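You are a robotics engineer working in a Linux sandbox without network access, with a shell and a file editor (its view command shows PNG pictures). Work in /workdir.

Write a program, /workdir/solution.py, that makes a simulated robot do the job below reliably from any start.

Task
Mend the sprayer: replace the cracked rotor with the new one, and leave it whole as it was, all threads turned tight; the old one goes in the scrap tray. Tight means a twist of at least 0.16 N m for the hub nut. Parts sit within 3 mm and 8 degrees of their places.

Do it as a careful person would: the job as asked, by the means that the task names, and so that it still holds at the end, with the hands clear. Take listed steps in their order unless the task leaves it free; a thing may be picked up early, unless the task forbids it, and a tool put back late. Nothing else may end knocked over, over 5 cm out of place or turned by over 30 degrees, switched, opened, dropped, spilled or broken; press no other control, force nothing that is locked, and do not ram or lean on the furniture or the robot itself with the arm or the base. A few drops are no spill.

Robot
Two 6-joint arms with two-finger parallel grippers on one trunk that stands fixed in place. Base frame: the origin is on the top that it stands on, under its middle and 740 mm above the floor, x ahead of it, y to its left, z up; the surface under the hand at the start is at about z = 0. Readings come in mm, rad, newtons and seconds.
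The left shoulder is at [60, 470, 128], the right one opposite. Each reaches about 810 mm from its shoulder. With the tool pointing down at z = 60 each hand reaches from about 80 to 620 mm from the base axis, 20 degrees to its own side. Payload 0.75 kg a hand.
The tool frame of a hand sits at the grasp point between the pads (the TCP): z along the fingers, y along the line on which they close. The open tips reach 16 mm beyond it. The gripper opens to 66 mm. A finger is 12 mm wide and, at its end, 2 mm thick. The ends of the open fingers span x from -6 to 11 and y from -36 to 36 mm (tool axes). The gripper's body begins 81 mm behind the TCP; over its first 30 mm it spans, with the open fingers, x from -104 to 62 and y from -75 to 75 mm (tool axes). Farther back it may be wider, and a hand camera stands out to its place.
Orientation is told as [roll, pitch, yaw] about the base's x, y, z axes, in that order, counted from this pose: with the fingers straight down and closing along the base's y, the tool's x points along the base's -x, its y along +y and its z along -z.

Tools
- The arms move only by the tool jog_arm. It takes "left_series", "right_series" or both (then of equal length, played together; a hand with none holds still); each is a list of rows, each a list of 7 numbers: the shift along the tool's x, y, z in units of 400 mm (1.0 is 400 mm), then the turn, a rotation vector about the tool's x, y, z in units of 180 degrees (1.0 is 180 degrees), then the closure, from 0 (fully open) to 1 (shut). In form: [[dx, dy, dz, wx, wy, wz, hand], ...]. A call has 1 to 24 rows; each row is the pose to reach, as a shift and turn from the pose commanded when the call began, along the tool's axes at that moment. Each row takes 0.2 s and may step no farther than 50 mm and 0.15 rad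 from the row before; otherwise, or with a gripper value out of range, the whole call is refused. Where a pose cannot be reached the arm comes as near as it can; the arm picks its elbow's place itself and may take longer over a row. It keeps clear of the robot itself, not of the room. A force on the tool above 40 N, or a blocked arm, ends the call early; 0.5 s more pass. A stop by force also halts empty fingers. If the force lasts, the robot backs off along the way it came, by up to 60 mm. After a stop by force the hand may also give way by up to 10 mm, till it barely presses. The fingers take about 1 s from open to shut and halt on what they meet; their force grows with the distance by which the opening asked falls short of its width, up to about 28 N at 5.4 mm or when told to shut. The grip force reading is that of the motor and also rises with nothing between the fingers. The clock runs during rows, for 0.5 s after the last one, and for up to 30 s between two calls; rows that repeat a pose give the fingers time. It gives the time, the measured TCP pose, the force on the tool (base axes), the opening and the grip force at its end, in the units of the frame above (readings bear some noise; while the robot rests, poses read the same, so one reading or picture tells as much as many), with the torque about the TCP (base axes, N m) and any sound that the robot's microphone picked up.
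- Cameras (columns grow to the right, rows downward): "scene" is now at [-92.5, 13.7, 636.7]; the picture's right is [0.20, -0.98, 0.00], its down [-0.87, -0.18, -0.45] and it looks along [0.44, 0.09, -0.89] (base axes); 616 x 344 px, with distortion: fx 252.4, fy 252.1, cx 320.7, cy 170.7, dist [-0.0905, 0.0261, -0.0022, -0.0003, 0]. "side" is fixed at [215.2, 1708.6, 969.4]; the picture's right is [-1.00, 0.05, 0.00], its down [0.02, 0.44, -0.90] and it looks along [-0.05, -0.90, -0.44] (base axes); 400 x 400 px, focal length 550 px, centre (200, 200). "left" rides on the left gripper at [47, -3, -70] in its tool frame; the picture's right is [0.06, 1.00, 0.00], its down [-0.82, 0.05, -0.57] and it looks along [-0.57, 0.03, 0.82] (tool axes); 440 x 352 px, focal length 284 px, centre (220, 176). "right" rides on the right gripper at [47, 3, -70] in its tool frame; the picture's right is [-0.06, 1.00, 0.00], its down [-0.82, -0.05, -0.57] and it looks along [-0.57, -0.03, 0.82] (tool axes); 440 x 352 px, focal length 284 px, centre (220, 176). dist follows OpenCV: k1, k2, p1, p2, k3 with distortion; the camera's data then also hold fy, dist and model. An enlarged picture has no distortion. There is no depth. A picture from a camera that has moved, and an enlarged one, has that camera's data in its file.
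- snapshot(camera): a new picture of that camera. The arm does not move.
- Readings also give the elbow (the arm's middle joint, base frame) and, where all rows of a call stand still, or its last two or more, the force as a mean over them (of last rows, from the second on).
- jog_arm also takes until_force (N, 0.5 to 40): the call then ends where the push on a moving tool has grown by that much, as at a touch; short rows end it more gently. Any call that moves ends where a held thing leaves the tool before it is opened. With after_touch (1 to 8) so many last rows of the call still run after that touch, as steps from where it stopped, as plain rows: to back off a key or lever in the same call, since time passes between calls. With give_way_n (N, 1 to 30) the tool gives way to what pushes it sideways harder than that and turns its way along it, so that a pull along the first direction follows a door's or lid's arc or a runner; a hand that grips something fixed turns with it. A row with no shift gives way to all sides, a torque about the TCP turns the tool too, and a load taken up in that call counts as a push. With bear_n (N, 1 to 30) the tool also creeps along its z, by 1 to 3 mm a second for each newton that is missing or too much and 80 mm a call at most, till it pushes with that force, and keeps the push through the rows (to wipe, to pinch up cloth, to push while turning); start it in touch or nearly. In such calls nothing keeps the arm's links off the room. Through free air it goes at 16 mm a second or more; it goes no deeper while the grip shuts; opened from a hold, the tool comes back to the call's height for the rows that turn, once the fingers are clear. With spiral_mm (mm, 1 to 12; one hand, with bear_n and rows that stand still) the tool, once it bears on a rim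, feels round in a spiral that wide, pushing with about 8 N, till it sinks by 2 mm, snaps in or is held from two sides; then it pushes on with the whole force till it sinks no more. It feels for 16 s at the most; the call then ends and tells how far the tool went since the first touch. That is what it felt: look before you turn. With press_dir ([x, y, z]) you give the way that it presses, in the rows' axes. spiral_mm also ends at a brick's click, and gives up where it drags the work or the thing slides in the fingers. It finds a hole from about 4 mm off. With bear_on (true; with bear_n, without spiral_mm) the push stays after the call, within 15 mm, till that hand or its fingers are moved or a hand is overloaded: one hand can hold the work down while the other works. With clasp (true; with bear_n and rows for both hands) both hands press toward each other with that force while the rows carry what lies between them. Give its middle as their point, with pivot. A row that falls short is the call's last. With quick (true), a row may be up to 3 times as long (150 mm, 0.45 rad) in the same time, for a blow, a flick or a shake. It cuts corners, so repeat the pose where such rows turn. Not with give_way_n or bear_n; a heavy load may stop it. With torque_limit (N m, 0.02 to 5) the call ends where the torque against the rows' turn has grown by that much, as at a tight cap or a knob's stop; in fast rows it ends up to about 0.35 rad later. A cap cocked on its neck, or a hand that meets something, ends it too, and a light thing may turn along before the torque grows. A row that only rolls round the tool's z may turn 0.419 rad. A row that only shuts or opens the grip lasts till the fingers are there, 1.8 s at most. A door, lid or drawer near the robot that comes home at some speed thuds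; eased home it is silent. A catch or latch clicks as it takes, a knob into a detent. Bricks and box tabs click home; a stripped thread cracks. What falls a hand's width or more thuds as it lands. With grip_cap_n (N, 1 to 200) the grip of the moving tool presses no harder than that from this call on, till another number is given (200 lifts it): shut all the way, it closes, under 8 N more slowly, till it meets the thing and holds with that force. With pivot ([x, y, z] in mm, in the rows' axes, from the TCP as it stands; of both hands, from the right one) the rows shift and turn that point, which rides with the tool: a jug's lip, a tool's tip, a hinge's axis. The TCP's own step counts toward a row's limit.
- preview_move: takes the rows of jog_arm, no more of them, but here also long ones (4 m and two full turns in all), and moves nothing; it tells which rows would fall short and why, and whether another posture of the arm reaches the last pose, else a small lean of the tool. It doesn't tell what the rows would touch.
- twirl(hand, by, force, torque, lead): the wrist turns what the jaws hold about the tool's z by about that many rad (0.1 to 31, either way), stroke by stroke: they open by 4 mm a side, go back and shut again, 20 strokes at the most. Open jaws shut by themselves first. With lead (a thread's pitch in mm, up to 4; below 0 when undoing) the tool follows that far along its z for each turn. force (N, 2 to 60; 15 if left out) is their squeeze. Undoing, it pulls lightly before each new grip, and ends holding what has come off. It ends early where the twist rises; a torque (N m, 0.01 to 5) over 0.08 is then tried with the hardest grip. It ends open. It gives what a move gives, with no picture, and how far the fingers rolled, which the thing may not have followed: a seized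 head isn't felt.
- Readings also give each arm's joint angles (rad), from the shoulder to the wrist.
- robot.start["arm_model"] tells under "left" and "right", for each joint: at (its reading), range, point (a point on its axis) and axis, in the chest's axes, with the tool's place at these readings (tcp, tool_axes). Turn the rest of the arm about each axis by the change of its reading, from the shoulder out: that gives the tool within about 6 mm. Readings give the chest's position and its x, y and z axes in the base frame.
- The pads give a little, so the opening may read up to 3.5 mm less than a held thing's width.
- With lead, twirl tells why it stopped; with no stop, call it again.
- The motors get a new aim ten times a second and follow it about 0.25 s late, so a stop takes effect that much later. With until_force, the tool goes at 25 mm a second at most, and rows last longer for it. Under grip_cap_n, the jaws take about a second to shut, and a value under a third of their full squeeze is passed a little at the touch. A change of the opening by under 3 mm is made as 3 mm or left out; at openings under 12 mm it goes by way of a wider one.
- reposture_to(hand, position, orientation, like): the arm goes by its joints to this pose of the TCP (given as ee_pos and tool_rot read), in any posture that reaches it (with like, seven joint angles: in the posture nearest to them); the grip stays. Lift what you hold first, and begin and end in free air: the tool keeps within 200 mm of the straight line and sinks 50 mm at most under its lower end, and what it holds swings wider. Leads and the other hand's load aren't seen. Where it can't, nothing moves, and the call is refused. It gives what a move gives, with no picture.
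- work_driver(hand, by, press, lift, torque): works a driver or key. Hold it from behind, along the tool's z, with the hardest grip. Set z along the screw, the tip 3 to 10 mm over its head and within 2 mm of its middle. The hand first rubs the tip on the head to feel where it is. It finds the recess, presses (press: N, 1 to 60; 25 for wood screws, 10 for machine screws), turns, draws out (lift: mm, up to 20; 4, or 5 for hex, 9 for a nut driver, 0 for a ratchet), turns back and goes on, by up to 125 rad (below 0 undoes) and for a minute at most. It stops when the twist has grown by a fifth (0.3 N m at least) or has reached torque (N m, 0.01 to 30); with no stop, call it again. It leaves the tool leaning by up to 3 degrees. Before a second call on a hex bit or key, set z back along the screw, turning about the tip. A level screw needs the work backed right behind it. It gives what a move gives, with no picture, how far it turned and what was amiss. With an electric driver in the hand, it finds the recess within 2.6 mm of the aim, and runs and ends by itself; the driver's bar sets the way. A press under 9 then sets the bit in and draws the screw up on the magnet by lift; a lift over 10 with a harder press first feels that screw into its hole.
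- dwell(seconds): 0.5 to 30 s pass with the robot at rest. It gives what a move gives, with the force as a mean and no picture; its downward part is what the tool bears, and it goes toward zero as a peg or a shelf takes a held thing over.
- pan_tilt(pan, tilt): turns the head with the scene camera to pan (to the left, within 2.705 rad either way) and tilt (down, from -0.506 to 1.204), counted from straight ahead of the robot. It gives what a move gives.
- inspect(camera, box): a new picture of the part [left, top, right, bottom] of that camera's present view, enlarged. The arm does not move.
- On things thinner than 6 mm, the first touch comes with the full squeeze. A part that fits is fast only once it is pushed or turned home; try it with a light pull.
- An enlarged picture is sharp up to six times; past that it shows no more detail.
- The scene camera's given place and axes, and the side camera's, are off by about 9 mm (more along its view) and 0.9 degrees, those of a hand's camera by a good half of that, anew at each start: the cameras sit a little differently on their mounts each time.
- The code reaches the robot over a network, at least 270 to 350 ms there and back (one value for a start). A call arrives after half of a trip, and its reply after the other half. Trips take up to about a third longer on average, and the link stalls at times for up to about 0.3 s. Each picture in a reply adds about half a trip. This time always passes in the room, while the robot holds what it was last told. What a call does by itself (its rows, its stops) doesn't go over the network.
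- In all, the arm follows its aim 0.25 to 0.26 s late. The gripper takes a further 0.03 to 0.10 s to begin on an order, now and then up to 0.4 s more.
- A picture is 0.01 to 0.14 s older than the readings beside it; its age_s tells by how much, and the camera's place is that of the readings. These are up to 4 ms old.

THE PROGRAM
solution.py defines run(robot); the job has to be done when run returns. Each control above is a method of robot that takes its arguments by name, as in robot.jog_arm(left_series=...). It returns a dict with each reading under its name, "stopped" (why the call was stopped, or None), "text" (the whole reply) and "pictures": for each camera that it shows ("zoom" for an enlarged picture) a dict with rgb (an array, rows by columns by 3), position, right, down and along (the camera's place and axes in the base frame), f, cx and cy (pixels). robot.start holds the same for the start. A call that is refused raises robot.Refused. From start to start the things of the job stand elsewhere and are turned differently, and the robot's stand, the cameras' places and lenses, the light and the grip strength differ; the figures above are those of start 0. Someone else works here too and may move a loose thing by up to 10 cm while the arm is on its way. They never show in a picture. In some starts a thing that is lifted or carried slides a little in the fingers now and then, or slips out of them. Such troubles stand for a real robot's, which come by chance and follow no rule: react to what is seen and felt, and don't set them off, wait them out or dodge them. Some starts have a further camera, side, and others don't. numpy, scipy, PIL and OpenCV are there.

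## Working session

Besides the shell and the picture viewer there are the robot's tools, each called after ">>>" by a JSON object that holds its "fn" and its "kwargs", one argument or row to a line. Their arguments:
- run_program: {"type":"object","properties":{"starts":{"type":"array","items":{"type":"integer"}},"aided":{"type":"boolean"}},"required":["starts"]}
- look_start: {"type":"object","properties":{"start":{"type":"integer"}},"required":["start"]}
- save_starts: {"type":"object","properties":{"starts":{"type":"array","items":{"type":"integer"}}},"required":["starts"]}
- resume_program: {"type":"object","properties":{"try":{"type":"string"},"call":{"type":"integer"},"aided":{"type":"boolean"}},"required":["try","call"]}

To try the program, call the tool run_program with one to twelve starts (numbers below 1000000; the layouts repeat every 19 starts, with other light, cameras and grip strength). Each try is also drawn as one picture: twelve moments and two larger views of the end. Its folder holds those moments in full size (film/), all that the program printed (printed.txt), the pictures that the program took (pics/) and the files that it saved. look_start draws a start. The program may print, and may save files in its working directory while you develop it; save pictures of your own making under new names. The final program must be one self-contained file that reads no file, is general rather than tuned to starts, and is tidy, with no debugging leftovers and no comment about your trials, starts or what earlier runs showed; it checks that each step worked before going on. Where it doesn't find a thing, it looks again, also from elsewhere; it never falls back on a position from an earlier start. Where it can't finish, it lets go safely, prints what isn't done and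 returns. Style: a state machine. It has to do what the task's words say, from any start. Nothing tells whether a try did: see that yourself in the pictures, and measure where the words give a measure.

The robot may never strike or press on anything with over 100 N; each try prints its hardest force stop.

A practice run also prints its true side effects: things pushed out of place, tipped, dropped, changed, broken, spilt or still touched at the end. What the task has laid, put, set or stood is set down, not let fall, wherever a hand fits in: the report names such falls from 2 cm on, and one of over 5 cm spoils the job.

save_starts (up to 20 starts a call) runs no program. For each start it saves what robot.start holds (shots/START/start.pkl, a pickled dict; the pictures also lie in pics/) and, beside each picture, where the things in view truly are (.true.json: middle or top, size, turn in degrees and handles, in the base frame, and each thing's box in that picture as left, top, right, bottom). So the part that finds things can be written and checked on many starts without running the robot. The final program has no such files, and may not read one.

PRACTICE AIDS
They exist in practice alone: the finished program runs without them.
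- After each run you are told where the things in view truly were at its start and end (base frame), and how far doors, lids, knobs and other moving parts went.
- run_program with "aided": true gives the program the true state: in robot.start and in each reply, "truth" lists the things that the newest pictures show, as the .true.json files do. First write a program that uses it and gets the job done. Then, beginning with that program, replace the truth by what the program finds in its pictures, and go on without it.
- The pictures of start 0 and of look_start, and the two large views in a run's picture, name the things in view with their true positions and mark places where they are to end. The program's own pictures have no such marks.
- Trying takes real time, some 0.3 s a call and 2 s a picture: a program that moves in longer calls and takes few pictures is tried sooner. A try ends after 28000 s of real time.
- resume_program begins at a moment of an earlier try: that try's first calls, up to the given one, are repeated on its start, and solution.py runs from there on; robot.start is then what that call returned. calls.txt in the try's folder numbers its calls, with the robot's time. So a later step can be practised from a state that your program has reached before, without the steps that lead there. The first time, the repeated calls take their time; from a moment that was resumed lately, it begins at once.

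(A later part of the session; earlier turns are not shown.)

```bash
cd /workdir && cat src/p4.py; cat src/dbg.py; cat dev/tr.sh dev/ed.py
```

```text
# ---------------------------------------------------------------- the job

ON_TABLE = (12, 12, 4, 0.01, 0.01, 0.4)
ON_SPINDLE = (2, 2, 4, 0.01, 0.01, 0.4)
IN_HAND = (3, 1.5, 4, 0.015, 0.06, 0.3)
HIGH, STROKE, ROLL_END = 325.0, 5.2, 2.6
TIGHT, SEATED = 0.27, 0.42


def convincing(sighting, seen=0.4):
    return sighting.fill > 0.8 and sighting.spill < 0.22 and sighting.seen > seen


class Job:
    """The state machine: each state does one step, checks it and returns the next state."""

    def __init__(self, robot):
        self.left, self.right = Arm(robot, 'left'), Arm(robot, 'right')
        self.room, self.disc, self.rotor_heading = Room(), None, None
        self.places, self.still_to_do = {}, {
            'take the sprayer apart', 'put the cracked rotor in the tray', 'fit the new rotor',
            'fit the thrust ring', 'tighten the hub nut'}

    def run(self):
        state, troubles = self.survey, Counter()
        while state:
            try:
                state = state()
            except Trouble as trouble:
                print('%s: %s' % (state.__name__, trouble))
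                troubles[state] += 1
                if troubles[state] > 1:
                    raise
                self.recover()

    # ---- states

    def survey(self):
        for arm in (self.right, self.left):
            self.learn_camera(arm)
        for arm in (self.right, self.left):
            self.learn_arm(arm)
            if arm is self.right:
                self.withdraw(arm)
        for view in self.room.views:
            part = NEW if view.arm is self.left else TRAY
            if part not in self.places:
                self.spot(view, part, view.ground([view.size / 2], 0)[0], 400)
        view = self.room.views[-1]
        for part in (OLD, RING, NUT):
            self.places[part] = self.disc.at_height(part.seat)
        if not self.spot(view, OLD, self.places[OLD].p, 6, 0.12):
            raise Trouble('the cracked rotor is not seen on the sprayer')
        self.rotor_heading = self.places[OLD].heading
        self.room.sprayer = upright(self.disc.p, self.rotor_heading)
        self.room.update()
        return self.unscrew_nut

    def unscrew_nut(self):
        arm = self.left
        for _ in range(14):
            height = self.grip_nut(arm, -ROLL_END)
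            low = arm.pose.p[2]
            arm.roll(-STROKE, rest=4, bear_n=3, press_dir=[0, 0, -1])
            if height > THREAD_START - 3 and arm.pose.p[2] < low + 10:
                self.pull(arm)
            if arm.pose.p[2] > low + 5:
                self.room.sprayer_top = STUD_TOP
                self.room.update()
                self.lift(arm)
                return self.park_nut
            self.leave_nut(arm)
        raise Trouble('the nut does not come off')

    def park_nut(self):
        self.park(self.left, NUT)
        return self.park_ring

    def park_ring(self):
        self.park(self.left, RING)
        return self.scrap_old_rotor

    def scrap_old_rotor(self):
        arm = self.right
        self.withdraw(self.left)
        if not arm.part:
            self.find(arm, TRAY)
        self.take(arm, OLD)
        self.still_to_do.discard('take the sprayer apart')
        for _ in range(4):
            tray = self.places[TRAY]
            goal = self.best_goal(arm, tray.at_height(tray.p[2] + TRAY_FLOOR))
            self.room.travel(arm, goal.shifted(UP * 75))
            view = self.look_at_load(arm)
            if not self.spot(view, TRAY, tray.p, 130, 0.15):
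                self.find(arm, TRAY)
            elif span(self.places[TRAY].p - tray.p) < 12:
                break
        else:
            raise Trouble('the tray is not seen twice in the same place')
        tray = self.places[TRAY]
        self.set_down(arm, tray.at_height(tray.p[2] + TRAY_FLOOR))
        if not self.in_tray(self.places[OLD]):
            raise Trouble('the cracked rotor does not lie in the tray')
        self.still_to_do.discard('put the cracked rotor in the tray')
        self.withdraw(arm)
        return self.fit_new_rotor

    def fit_new_rotor(self):
        self.fit_on_spindle(self.left, NEW)
        self.still_to_do.discard('fit the new rotor')
        return self.fit_ring

    def fit_ring(self):
        self.fit_on_spindle(self.left, RING)
        self.still_to_do.discard('fit the thrust ring')
        return self.start_nut

    def start_nut(self):
        arm = self.left
        self.take(arm, NUT)
        heading = self.heading_for_roll(arm, ROLL_END)
        self.insert(arm, self.disc.at_height(THREAD_START), STUD_TOP, heading)
        arm.roll(STROKE, step=0.25, rest=2, bear_n=4)
        low = arm.pose.p[2]
        self.pull(arm)
        if arm.pose.p[2] > low + 5:
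            raise Trouble('the thread did not catch')
        self.leave_nut(arm)
        return self.tighten_nut

    def tighten_nut(self):
        arm = self.left
        for _ in range(14):
            near_seat = self.grip_nut(arm, ROLL_END) < NUT.seat + 2.5
            arm.roll(STROKE, step=0.22 if near_seat else 0.4, bear_n=2, torque_limit=0.15)
            twist = self.snug(arm) if arm.stopped else 0.0
            self.leave_nut(arm)
            if twist > TIGHT:
                print('hub nut tightened to a reading of %.2f N m' % twist)
                return self.check
        raise Trouble('the nut does not get tight')

    def check(self):
        arm = self.left
        arm.grip(0.0)
        arm.shift(UP * 40)
        self.room.travel(arm, self.lookout_over(arm, self.disc.at_height(175), self.rotor_heading))
        view = self.look(arm)
        for part in (NUT, NEW):
            if not self.spot(view, part, self.disc.at_height(part.seat).p, 6, 0.12) or not self.seated(part):
                raise Trouble('the %s is not seen in its place' % part.name)
        self.still_to_do.discard('tighten the hub nut')
        self.withdraw(arm)
        return None

    # ---- getting to know the cameras, the arms and the room

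    def lookouts(self, arm):
        """High poses from which a hand sees its side of the table."""
        heading = -arm.outward * np.pi / 2
        return [downward((x, arm.outward * y, HIGH), heading, tilt)
                for x, y, tilt in ((330, 370, 0.3), (220, 340, 0.3), (260, 230, 0.25), (260, 130, -0.1),
                                   (360, 180, -0.15), (170, 170, -0.1))]

    def withdraw(self, arm):
        self.room.travel(arm, self.lookouts(arm)[1])

    def learn_camera(self, arm):
        """Colour balance and mount of a hand camera, from pictures of the table."""
        views = []
        arm.grip(0.0)
        for pose in self.lookouts(arm)[2::-1]:
            self.room.travel(arm, pose)
            views.append(arm.look())
        arm.balance, arm.fingers, arm.open_view = colour_balance(views), find_fingers(views), views[0]
        arm.calibrate()
        self.room.views += views

    def learn_arm(self, arm):
        """Find the sprayer and calibrate the arm on its disc from several sides."""
        for pose in self.lookouts(arm)[3:]:
            self.room.travel(arm, pose)
            view = arm.look()
            self.room.views.append(view)
            if any(self.meet_disc(arm, arm.zoom(view, spot, 100), Pose(spot), 3) for spot in ring_spots(view)):
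                break
        else:
            raise Trouble('the sprayer is not found')
        heading = -arm.outward * np.pi / 2
        stands = [(arm.outward * 90, 215, heading), (0, 180, heading + arm.outward), (0, 180, heading)]
        for aside, z, turned in stands[::1 if arm is self.left else 2]:
            self.room.travel(arm, self.lookout_over(arm, self.disc.shifted((0, aside, z - DISC_Z)), turned))
            view = arm.look()
            self.room.views.append(view)
            self.meet_disc(arm, view, self.disc, 1)
        if len(arm.disc_fits) < 2:
            raise Trouble('the filter disc is not seen well enough')

    def meet_disc(self, arm, view, guess, doubt):
        """Fit the disc in this picture, calibrate the arm anew and lay the work frame by it."""
        camera = fit_disc(view, guess, doubt)
        if camera is None:
            return False
        if not arm.disc_fits:
            seen = view.camera @ camera.inv() @ guess
            arm.first_disc = upright(seen.at_height(DISC_Z).p, seen.heading)
        arm.disc_fits.append((view, camera.inv() @ guess))
        arm.calibrate()
        self.disc = self.room.sprayer = arm.disc().at_height(DISC_Z)
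        for each in (self.left, self.right):
            if each.disc_fits:
                each.anchor(self.disc @ each.disc().inv())
        self.room.rebuild()
        return True

    # ---- looking

    def look(self, arm):
        """A new picture; near the sprayer its disc corrects the hand's pose."""
        view = arm.look()
        if span(arm.pose.p - self.disc.p) < 100 and arm.pose.p[2] < 230:
            camera = fit_disc(view, self.disc, 0)
            if camera and np.linalg.norm(camera.p - view.camera.p) < 15:
                arm.anchor(camera @ view.camera.inv() @ arm.nudge)
                view.camera = camera
        return view

    def lookout_over(self, arm, place, heading):
        """The most upright reachable tool pose at a place, with this heading or the opposite one."""
        for tilt, turn in itertools.product(np.arange(0, -0.7, -0.1), (0, np.pi)):
            pose = downward(place.p, heading + turn, tilt)
            if arm.at_ease(pose):
                return pose
        raise Trouble('the %s arm cannot get over there' % arm.side)

    def on_spindle(self, point):
        return span(point - self.disc.p) < 8 and point[2] > DISC_Z

    def seated(self, part):
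        pose = self.places[part]
        return span(pose.p - self.disc.p) < 2.5 and abs(pose.p[2] - part.seat) < 2 and pose.lean < 0.1

    def in_tray(self, pose):
        ends = (self.places[TRAY].inv() @ pose).apply([(-125, 0, 0), (125, 0, 0)])
        return (abs(ends) < (165, 52, 14)).all()

    def spot(self, view, part, around, reach, seen=0.4):
        """Look for a part near a point in this picture and note its place."""
        arm, known, mounted, guesses = view.arm, self.places.get(part), self.on_spindle(around), []
        covers = [(arm.part, arm.pose @ arm.hold)] if arm.part else []
        if mounted:
            covers += [(other, pose) for other, pose in self.places.items()
                       if self.on_spindle(pose.p) and pose.p[2] > around[2] + 5]
            covers += [] if part is NUT else [(SPINDLE, self.disc.at_height(0))]
        if known and np.linalg.norm(known.p - around) < reach:
            guesses.append(known)
        for guess in itertools.chain(guesses, footprints(view, part, around, reach)):
            sighting = fit_part(view, part, guess, ON_SPINDLE if mounted else ON_TABLE, covers)
            if convincing(sighting, seen):
                self.places[part] = upright(sighting.pose.p, sighting.pose.heading)
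                return True
        return False

    def find(self, arm, part):
        """Look for a part on the table: over its last place, and then from elsewhere."""
        known, stands = self.places.get(part), self.lookouts(arm)
        if known:
            heading = -arm.outward * np.pi / 2
            stands = [downward(known.at_height(z).p, heading + turn, tilt)
                      for z, turn, tilt in ((240, 0, 0.4), (240, 1.2, 0.4), (200, 0, 0), (200, -1.2, 0))] + stands
        for stand in filter(arm.at_ease, stands):
            self.room.travel(arm, stand)
            view = self.look(arm)
            if self.spot(view, part, view.ground([view.size / 2], 0)[0], 350):
                return
        raise Trouble('the %s is not found' % part.name)

    def look_at_load(self, arm):
        """See how the part sits in the fingers now."""
        view, part = self.look(arm), arm.part
        for slide in (0, 5, 10):
            sighting = fit_part(view, part, (arm.pose @ arm.hold).shifted(-UP * slide), IN_HAND)
            if convincing(sighting, 0.15):
                arm.hold = arm.pose.inv() @ sighting.pose
                break
        return view

    # ---- handling

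    def grip_pose(self, part, pose, heading, tilt=0.0):
        ahead, height = part.pad
        return downward(pose.p + UP * height, heading, tilt) @ Pose((-ahead, 0, -PAD_Z))

    def crowding(self, arm, goal):
        """How far hand and camera would reach into what stands around this pose."""
        return self.room.intrusion(goal.apply(HAND_POINTS[HAND_POINTS[:, 2] < -30]), 0)

    def choose_grip(self, arm, part):
        """The heading and tilt with which the part is best taken."""
        pose, usual, choices = self.places[part], -arm.outward * np.pi / 2, []
        rise = STUD_TOP + 15 - pose.p[2] if self.on_spindle(pose.p) else 70
        headings = pose.heading + np.array([0, np.pi]) if part.period == np.pi else usual + np.arange(8) * TURN / 8
        for heading, tilt in itertools.product(headings, np.arange(-0.6, 0.61, 0.1)):
            grip = self.grip_pose(part, pose, heading, tilt)
            if arm.at_ease(grip) and arm.at_ease(grip.shifted(UP * rise)):
                choices.append((self.crowding(arm, grip) + 100 * abs(tilt) + 2 * abs(wrap(heading - usual)), heading, tilt))
        if not choices:
            raise Trouble('the %s is out of reach' % part.name)
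        return min(choices)[1:]

    def take(self, arm, part):
        """Pick a part up, looking again on the way down, unless the hand holds it already."""
        if arm.part is part:
            return
        arm.release()
        if part not in self.places:
            self.find(arm, part)
        for _ in range(5):
            if self.approach(arm, part):
                break
        else:
            raise Trouble('the %s does not stay in view' % part.name)
        self.close_on(arm, part)
        self.lift(arm)

    def approach(self, arm, part):
        """Bring the open fingers around a part; false if it is not where it was."""
        heading, tilt = self.choose_grip(arm, part)
        mounted = self.on_spindle(self.places[part].p)
        hover = self.room.sprayer_top + 10 - self.places[part].p[2] if mounted else 65
        for rise in (hover, 25, 0):
            before = self.places[part]
            if part.period == np.pi:
                heading += wrap(before.heading - heading, np.pi)
            goal = self.grip_pose(part, before, heading, tilt).shifted(UP * rise)
            if rise == hover:
                self.room.travel(arm, goal)
            else:
                arm.toward(goal.shifted(UP * 2), step=6, until_force=12)
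                arm.settle(goal, *((2, 4) if rise else (1, 1.5)))
            view = self.look(arm)
            found = self.spot(view, part, before.p, 6 if mounted else 130, 0.2)
            turned = abs(wrap(self.places[part].heading - before.heading, np.pi)) if part.period == np.pi else 0
            if not found or turned > 0.15 or span(self.places[part].p - before.p) > (25 if rise == hover else 6):
                arm.shift(UP * (hover - rise))
                if not found and not mounted:
                    self.find(arm, part)
                return False
        arm.settle(self.grip_pose(part, self.places[part], heading, tilt), 1.5, 1.5)
        return True

    def close_on(self, arm, part):
        hold = arm.pose.inv() @ self.places[part]
        if part.period != np.pi:
            spare = self.places[part].heading - arm.pose.heading
            hold = hold @ upright((0, 0, 0), (wrap(spare, part.period) if part.period else 0) - spare)
        arm.grip(1.0)
        if abs(arm.opening - part.width) > 2.8:
            width = arm.opening
            arm.release()
            raise Trouble('the fingers shut to %.0f mm, which is not the %s' % (width, part.name))
        arm.part, arm.hold = part, Pose(hold.p * (1, 0, 1), hold.R)
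        del self.places[part]

    def lift(self, arm):
        """Raise the held part straight up till it is clear."""
        start = arm.pose
        pose = start @ arm.hold
        rise = STUD_TOP + 12 - pose.p[2] if self.on_spindle(pose.p) else 50
        for _ in range(10):
            left = start.p[2] + rise - arm.pose.p[2]
            if left < 3:
                self.look_at_load(arm)
                return
            arm.toward(start.at_height(arm.pose.p[2] + min(left + 2, 20)), step=5)
            arm.check_hold()
        raise Trouble('the %s is stuck' % arm.part.name)

    def best_goal(self, arm, place, heading=None):
        """The tool pose that puts the held part at this place, turned as suits the arm."""
        if arm.part.period == np.pi:
            turns = place.heading + np.array([0, np.pi])
        else:
            usual = -arm.outward * np.pi / 2 if heading is None else heading
            turns = usual - (upright((0, 0, 0), 0) @ arm.hold.inv()).heading + (np.arange(8) * TURN / 8 if heading is None else np.zeros(1))
        goals = [upright(place.p, turn) @ arm.hold.inv() for turn in turns]
        goals = [goal for goal in goals if arm.posture(goal) is not None and arm.posture(goal.shifted(UP * 55)) is not None]
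        if not goals:
            raise Trouble('the place for the %s is out of reach' % arm.part.name)
        return min(goals, key=lambda goal: self.crowding(arm, goal) + 3 * abs(wrap(goal.heading - arm.pose.heading)))

    def touch_down(self, arm, goal):
        """Lower the tool in short steps till the held part rests on something."""
        for _ in range(14):
            before = arm.pose.p[2]
            drop = np.clip(before - goal.p[2] + 1, 3, 7)
            arm.toward(goal.at_height(before - drop), step=2, until_force=9)
            arm.check_hold()
            if arm.pose.p[2] < goal.p[2] - 6 or (before - arm.pose.p[2] < 1.0 and arm.force[2] > 4):
                return

    def set_down(self, arm, place):
        """Stand the held part on a level place below the hand, let go and see where it is."""
        part, goal = arm.part, self.best_goal(arm, place)
        arm.toward(goal.shifted(UP * 30), until_force=15)
        self.look_at_load(arm)
        goal = self.best_goal(arm, place)
        arm.toward(goal.shifted(UP * 10), step=5, until_force=12)
        self.touch_down(arm, goal)
        pose = arm.pose @ arm.hold
        if pose.p[2] > place.p[2] + 8:
            self.lift(arm)
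            raise Trouble('something is in the way under the %s' % part.name)
        self.places[part] = upright(pose.at_height(place.p[2]).p, pose.heading)
        arm.release()
        arm.shift(UP * 65)
        if not self.spot(self.look(arm), part, self.places[part].p, 40, 0.3):
            self.find(arm, part)

    def parking_place(self, arm):
        """A bare spot of table near the sprayer with room for the hand."""
        room = self.room
        space = room.open_space()
        for part in {NUT, RING, NEW} & self.places.keys():
            pose = self.places[part]
            if pose.p[2] < 20:
                for point in pose.apply([(x, 0, 0) for x in np.linspace(-1, 1, 9) * (part.half[0] - 20)]):
                    space = np.minimum(space, room.distance(point) - 35)
        reach = room.distance(arm.shoulder)
        cost = room.distance(self.disc.p) + 8 * np.maximum(60 - space, 0) + 5 * np.maximum(abs(reach - 340) - 120, 0)
        choices = []
        for index in np.argsort(cost, axis=None)[:400:4]:
            place = Pose((*room.spots.reshape(-1, 2)[index], 0))
            grip = self.grip_pose(arm.part, place, -arm.outward * np.pi / 2)
            if space.flat[index] > 25 and arm.at_ease(grip):
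                choices.append((cost.flat[index] + 10 * self.crowding(arm, grip), index, place))
        if not choices:
            raise Trouble('there is no free spot on the table')
        return min(choices)[2]

    def park(self, arm, part):
        self.take(arm, part)
        place = self.parking_place(arm)
        self.room.travel(arm, self.best_goal(arm, place).shifted(UP * 70))
        self.set_down(arm, place)

    def insert(self, arm, seat, gate, heading=None):
        """Lower the held part over the spindle or the stud, whose top is at gate, down to its seat."""
        def goal_at(z):
            return self.best_goal(arm, seat, heading).shifted(UP * (z - seat.p[2]))

        self.room.travel(arm, goal_at(STUD_TOP + 14))
        for _ in range(3):
            for z, across in ((STUD_TOP + 8, 1.5), (gate + 4, 0.7), (gate + 3, 0.7)):
                self.look_at_load(arm)
                arm.settle(goal_at(z), across, 2.5)
                arm.check_hold()
            self.touch_down(arm, goal_at(seat.p[2]))
            self.look_at_load(arm)
            if (arm.pose @ arm.hold).p[2] < seat.p[2] + 1.8:
                return
            arm.toward(goal_at(STUD_TOP + 14), step=5)
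        raise Trouble('the %s does not go on' % arm.part.name)

    def fit_on_spindle(self, arm, part):
        self.take(arm, part)
        seat = upright(self.disc.at_height(part.seat).p, self.rotor_heading)
        self.insert(arm, seat, SHOULDER_Z)
        self.places[part] = seat
        arm.release()
        arm.shift(UP * (STUD_TOP + 30 - arm.pose.p[2]))
        if not self.spot(self.look(arm), part, seat.p, 6, 0.12) or not self.seated(part):
            raise Trouble('the %s is not seen on its seat' % part.name)

    # ---- turning the nut

    def heading_for_roll(self, arm, roll):
        """The heading over the sprayer at which the last joint reads roll."""
        return np.arctan2(*(self.disc.p - arm.shoulder)[1::-1]) - arm.sense * (roll + arm.errors[5] - 0)

    def grip_nut(self, arm, roll):
        """See how high the nut stands and grip it, with the wrist wound to roll."""
        if span(arm.pose.p - self.disc.p) > 8:
            self.room.travel(arm, downward(self.disc.at_height(175).p, -arm.outward * np.pi / 2))
        if not self.spot(self.look(arm), NUT, self.places[NUT].p, 6):
            raise Trouble('the nut is not seen on the stud')
        arm.roll(arm.joints[-1] - roll)
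        place = self.disc.at_height(self.places[NUT].p[2])
        goal = self.grip_pose(NUT, place, arm.pose.heading)
        if arm.pose.p[2] > goal.p[2] + 12:
            arm.toward(goal.shifted(UP * 6), step=6, until_force=12)
        arm.settle(goal, 1.2, 2.0)
        self.close_on(arm, NUT)
        return place.p[2]

    def leave_nut(self, arm):
        pose = arm.pose @ arm.hold
        self.places[NUT] = upright(self.disc.at_height(pose.p[2]).p, pose.heading)
        arm.release(0.15)

    def pull(self, arm):
        """Pull lightly at what the hand holds."""
        arm.send([((0, 0, 0), (0, 0, 0))] * 10, bear_n=3, press_dir=[0, 0, -1])

    def snug(self, arm):
        """Turn on in small steps till the nut is at its stop; gives the twist read."""
        twist = 0.0
        for step in range(14):
            if arm.joints[-1] < arm.chain.low[-1] + 0.15:
                return 0.0
            arm.roll(0.05, rest=3)
            twist = max(twist, arm.moment[2])
            if twist > SEATED or (step == 4 and twist < 0.13):
                break
        return twist

    # ---- when things go wrong

    def recover(self):
        for arm in (self.left, self.right):
            if arm.part and arm.opening < arm.part.width - 14:
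                self.places[arm.part] = upright((arm.pose @ arm.hold).at_height(0).p, 0)
                arm.release()

    def let_go(self):
        for arm in (self.left, self.right):
            arm.release()


def run(robot):
    job = Job(robot)
    try:
        job.run()
    except (Trouble, robot.Refused) as trouble:
        print('Giving up: %s. Not done: %s.' % (trouble, ', '.join(sorted(job.still_to_do))))
        job.let_go()


# ================= debug wrapper (practice only)
import pickle, time, traceback, sys
np.set_printoptions(suppress=True, precision=1, linewidth=220)
DBG = dict(views=[], trace=open('trace.txt', 'w'), n=0, truth=None, t=0)
def note(*a):
    print(*a, file=DBG['trace']); DBG['trace'].flush()
def caller():
    return '>'.join(f.name for f in traceback.extract_stack()[:-2] if f.name not in ('<module>', 'run', '_run', 'wrapped', '_run_code', '_run_module_as_main', 'run_path', '_run_module_code', '<genexpr>', 'send', 'shift', 'look'))
def fmt(pose):
    e = np.degrees(rotvec(rotation(-UP * pose.heading) @ pose.R @ (FLIP if pose.R[2, 2] < 0 else np.eye(3))))
    return '%s h%.0f t(%.1f %.1f)' % (pose.p, np.degrees(pose.heading), e[0], e[1])
class Spy:
    def __init__(s, r): s.r, s.start, s.Refused = r, r.start, r.Refused
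    def __getattr__(s, k):
        def f(**kw):
            out = getattr(s.r, k)(**kw); DBG['n'] += 1; DBG['last'] = out; DBG['t'] = out.get('time_s', DBG['t'])
            if out.get('truth'): DBG['truth'] = out['truth']
            return out
        return f
_send = Arm.send
def send(self, steps, **o):
    q0 = self.joints
    _send(self, steps, **o)
    DBG.setdefault('moves', []).append(dict(side=self.side, q0=q0, q1=self.joints, step=steps[-1], o=o, stopped=self.stopped, f=self.force, m=self.moment, where=caller(), n=DBG['n'], part=self.part and self.part.name))
    extra = [l for l in DBG['last']['text'].split('\n') if l and not l.startswith(('left_', 'right_', 'chest', 'head', 'time_s', 'left joints', 'right joints', 'stopped'))]
    note('#%d %.0fs %s %s n%d %s | %s f%s mz%.2f o%.1f q7 %.2f %s %s' % (DBG['n'], DBG['t'], self.side[0], caller(), len(steps), ','.join(k[:5] for k in o), fmt(self.pose), self.force, self.moment[2], self.opening, self.joints[-1], (self.stopped or '')[:70], extra or ''))
Arm.send = send
_vinit = View.__init__
def vinit(self, picture, arm):
    _vinit(self, picture, arm)
    self.id = len(DBG['views']); self.fits = []; self.truth = DBG['truth']; self.call = DBG['n']; self.where = caller(); self.tool = arm.pose
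    DBG['views'].append(self); note('#%d   view %d' % (DBG['n'], self.id))
View.__init__ = vinit
_fit_part = fit_part
def fit_part(view, part, guess, doubt, covers=()):
    s = _fit_part(view, part, guess, doubt, covers); view.fits.append((part.name, guess.p, guess.R, s.pose.p, s.pose.R, doubt))
    t = [x for x in (view.truth or []) if x['name'] == part.name]
    note('      fit v%d %s %s edged %.2f fill %.2f spill %.2f seen %.2f' % (view.id, part.name, fmt(s.pose), s.edged, s.fill, s.spill, s.seen), ('hold %s' % (view.arm.pose.inv() @ s.pose).p) if doubt is IN_HAND else '', ('TRUE %s y%s t%s' % (t[0]['centre'], t[0]['yaw'], t[0].get('tilt'))) if t else '')
    return s
_fit_disc = fit_disc
def fit_disc(view, disc, doubt):
    c = _fit_disc(view, disc, doubt)
    note('      disc v%d' % view.id, c and ((c @ view.camera.inv()).apply(view.tool.p) - view.tool.p, np.degrees(rotvec(c.R @ view.camera.R.T))))
    return c
_run = run
def run(robot):
    t0 = time.time()
    jobs = []
    _init = Job.__init__
    def init(self, r): _init(self, r); jobs.append(self)
    Job.__init__ = init
    try: _run(Spy(robot))
    finally:
        j = jobs[0]
        note('disc', j.disc and fmt(j.disc), 'cpu', time.process_time())
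        for a in (j.left, j.right): note(a.side, np.degrees(a.errors[:6]), a.errors[6:9], np.degrees(a.errors[9:12]), a.errors[12:], a.balance.round(2).tolist())
        pickle.dump(dict(views=[dict(id=v.id, call=v.call, side=v.arm.side, where=v.where, rgb=v.rgb, K=v.K, cam=(v.camera.p, v.camera.R), tool=(v.tool.p, v.tool.R), mount=(v.arm.mount_of(v).p, v.arm.mount_of(v).R), opening=v.opening, balance=v.arm.balance, fits=v.fits, truth=v.truth) for v in DBG['views']],
                         moves=DBG.get('moves'), start={k: v for k, v in robot.start.items() if k != 'pictures'}, carved=j.room.carved, heights=j.room.heights, disc=j.disc and (j.disc.p, j.disc.R)), open('log.pkl', 'wb'))
#!/bin/bash
# tr.sh RUN from to : compact trace between call numbers
f=$(ls -d /workdir/runs/$1*|head -1)/trace.txt
awk -v a=$2 -v b=$3 '/^#/{n=substr($1,2)+0} n>=a&&n<=b' $f | grep -v '^#[0-9]*   view' | sed -E 's/array//g; s/ +/ /g; s/\[ /[/g; s/>travel>follow/>T/; s/the commanded pose.*//; s/stopped in row/STOP/; s/\((left|right) hand\): //' | awk '{ if ($4 ~ />/) { n=split($4,p,">"); if (n>3) $4=p[1]">"p[n-1]">"p[n] } print }' | cut -c1-${4:-170}
def edit(path, *pairs):
    s=open('/workdir/src/'+path).read()
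    for a,b in zip(pairs[::2],pairs[1::2]):
        assert s.count(a)==1,(s.count(a),a)
        s=s.replace(a,b)
    open('/workdir/src/'+path,'w').write(s)
def between(path, first, last, new):
    s=open('/workdir/src/'+path).read()
    assert s.count(first)==1,(s.count(first),first)
    i=s.index(first); j=s.index(last,i+1) if last else len(s)
    open('/workdir/src/'+path,'w').write(s[:i]+new+s[j:])
```

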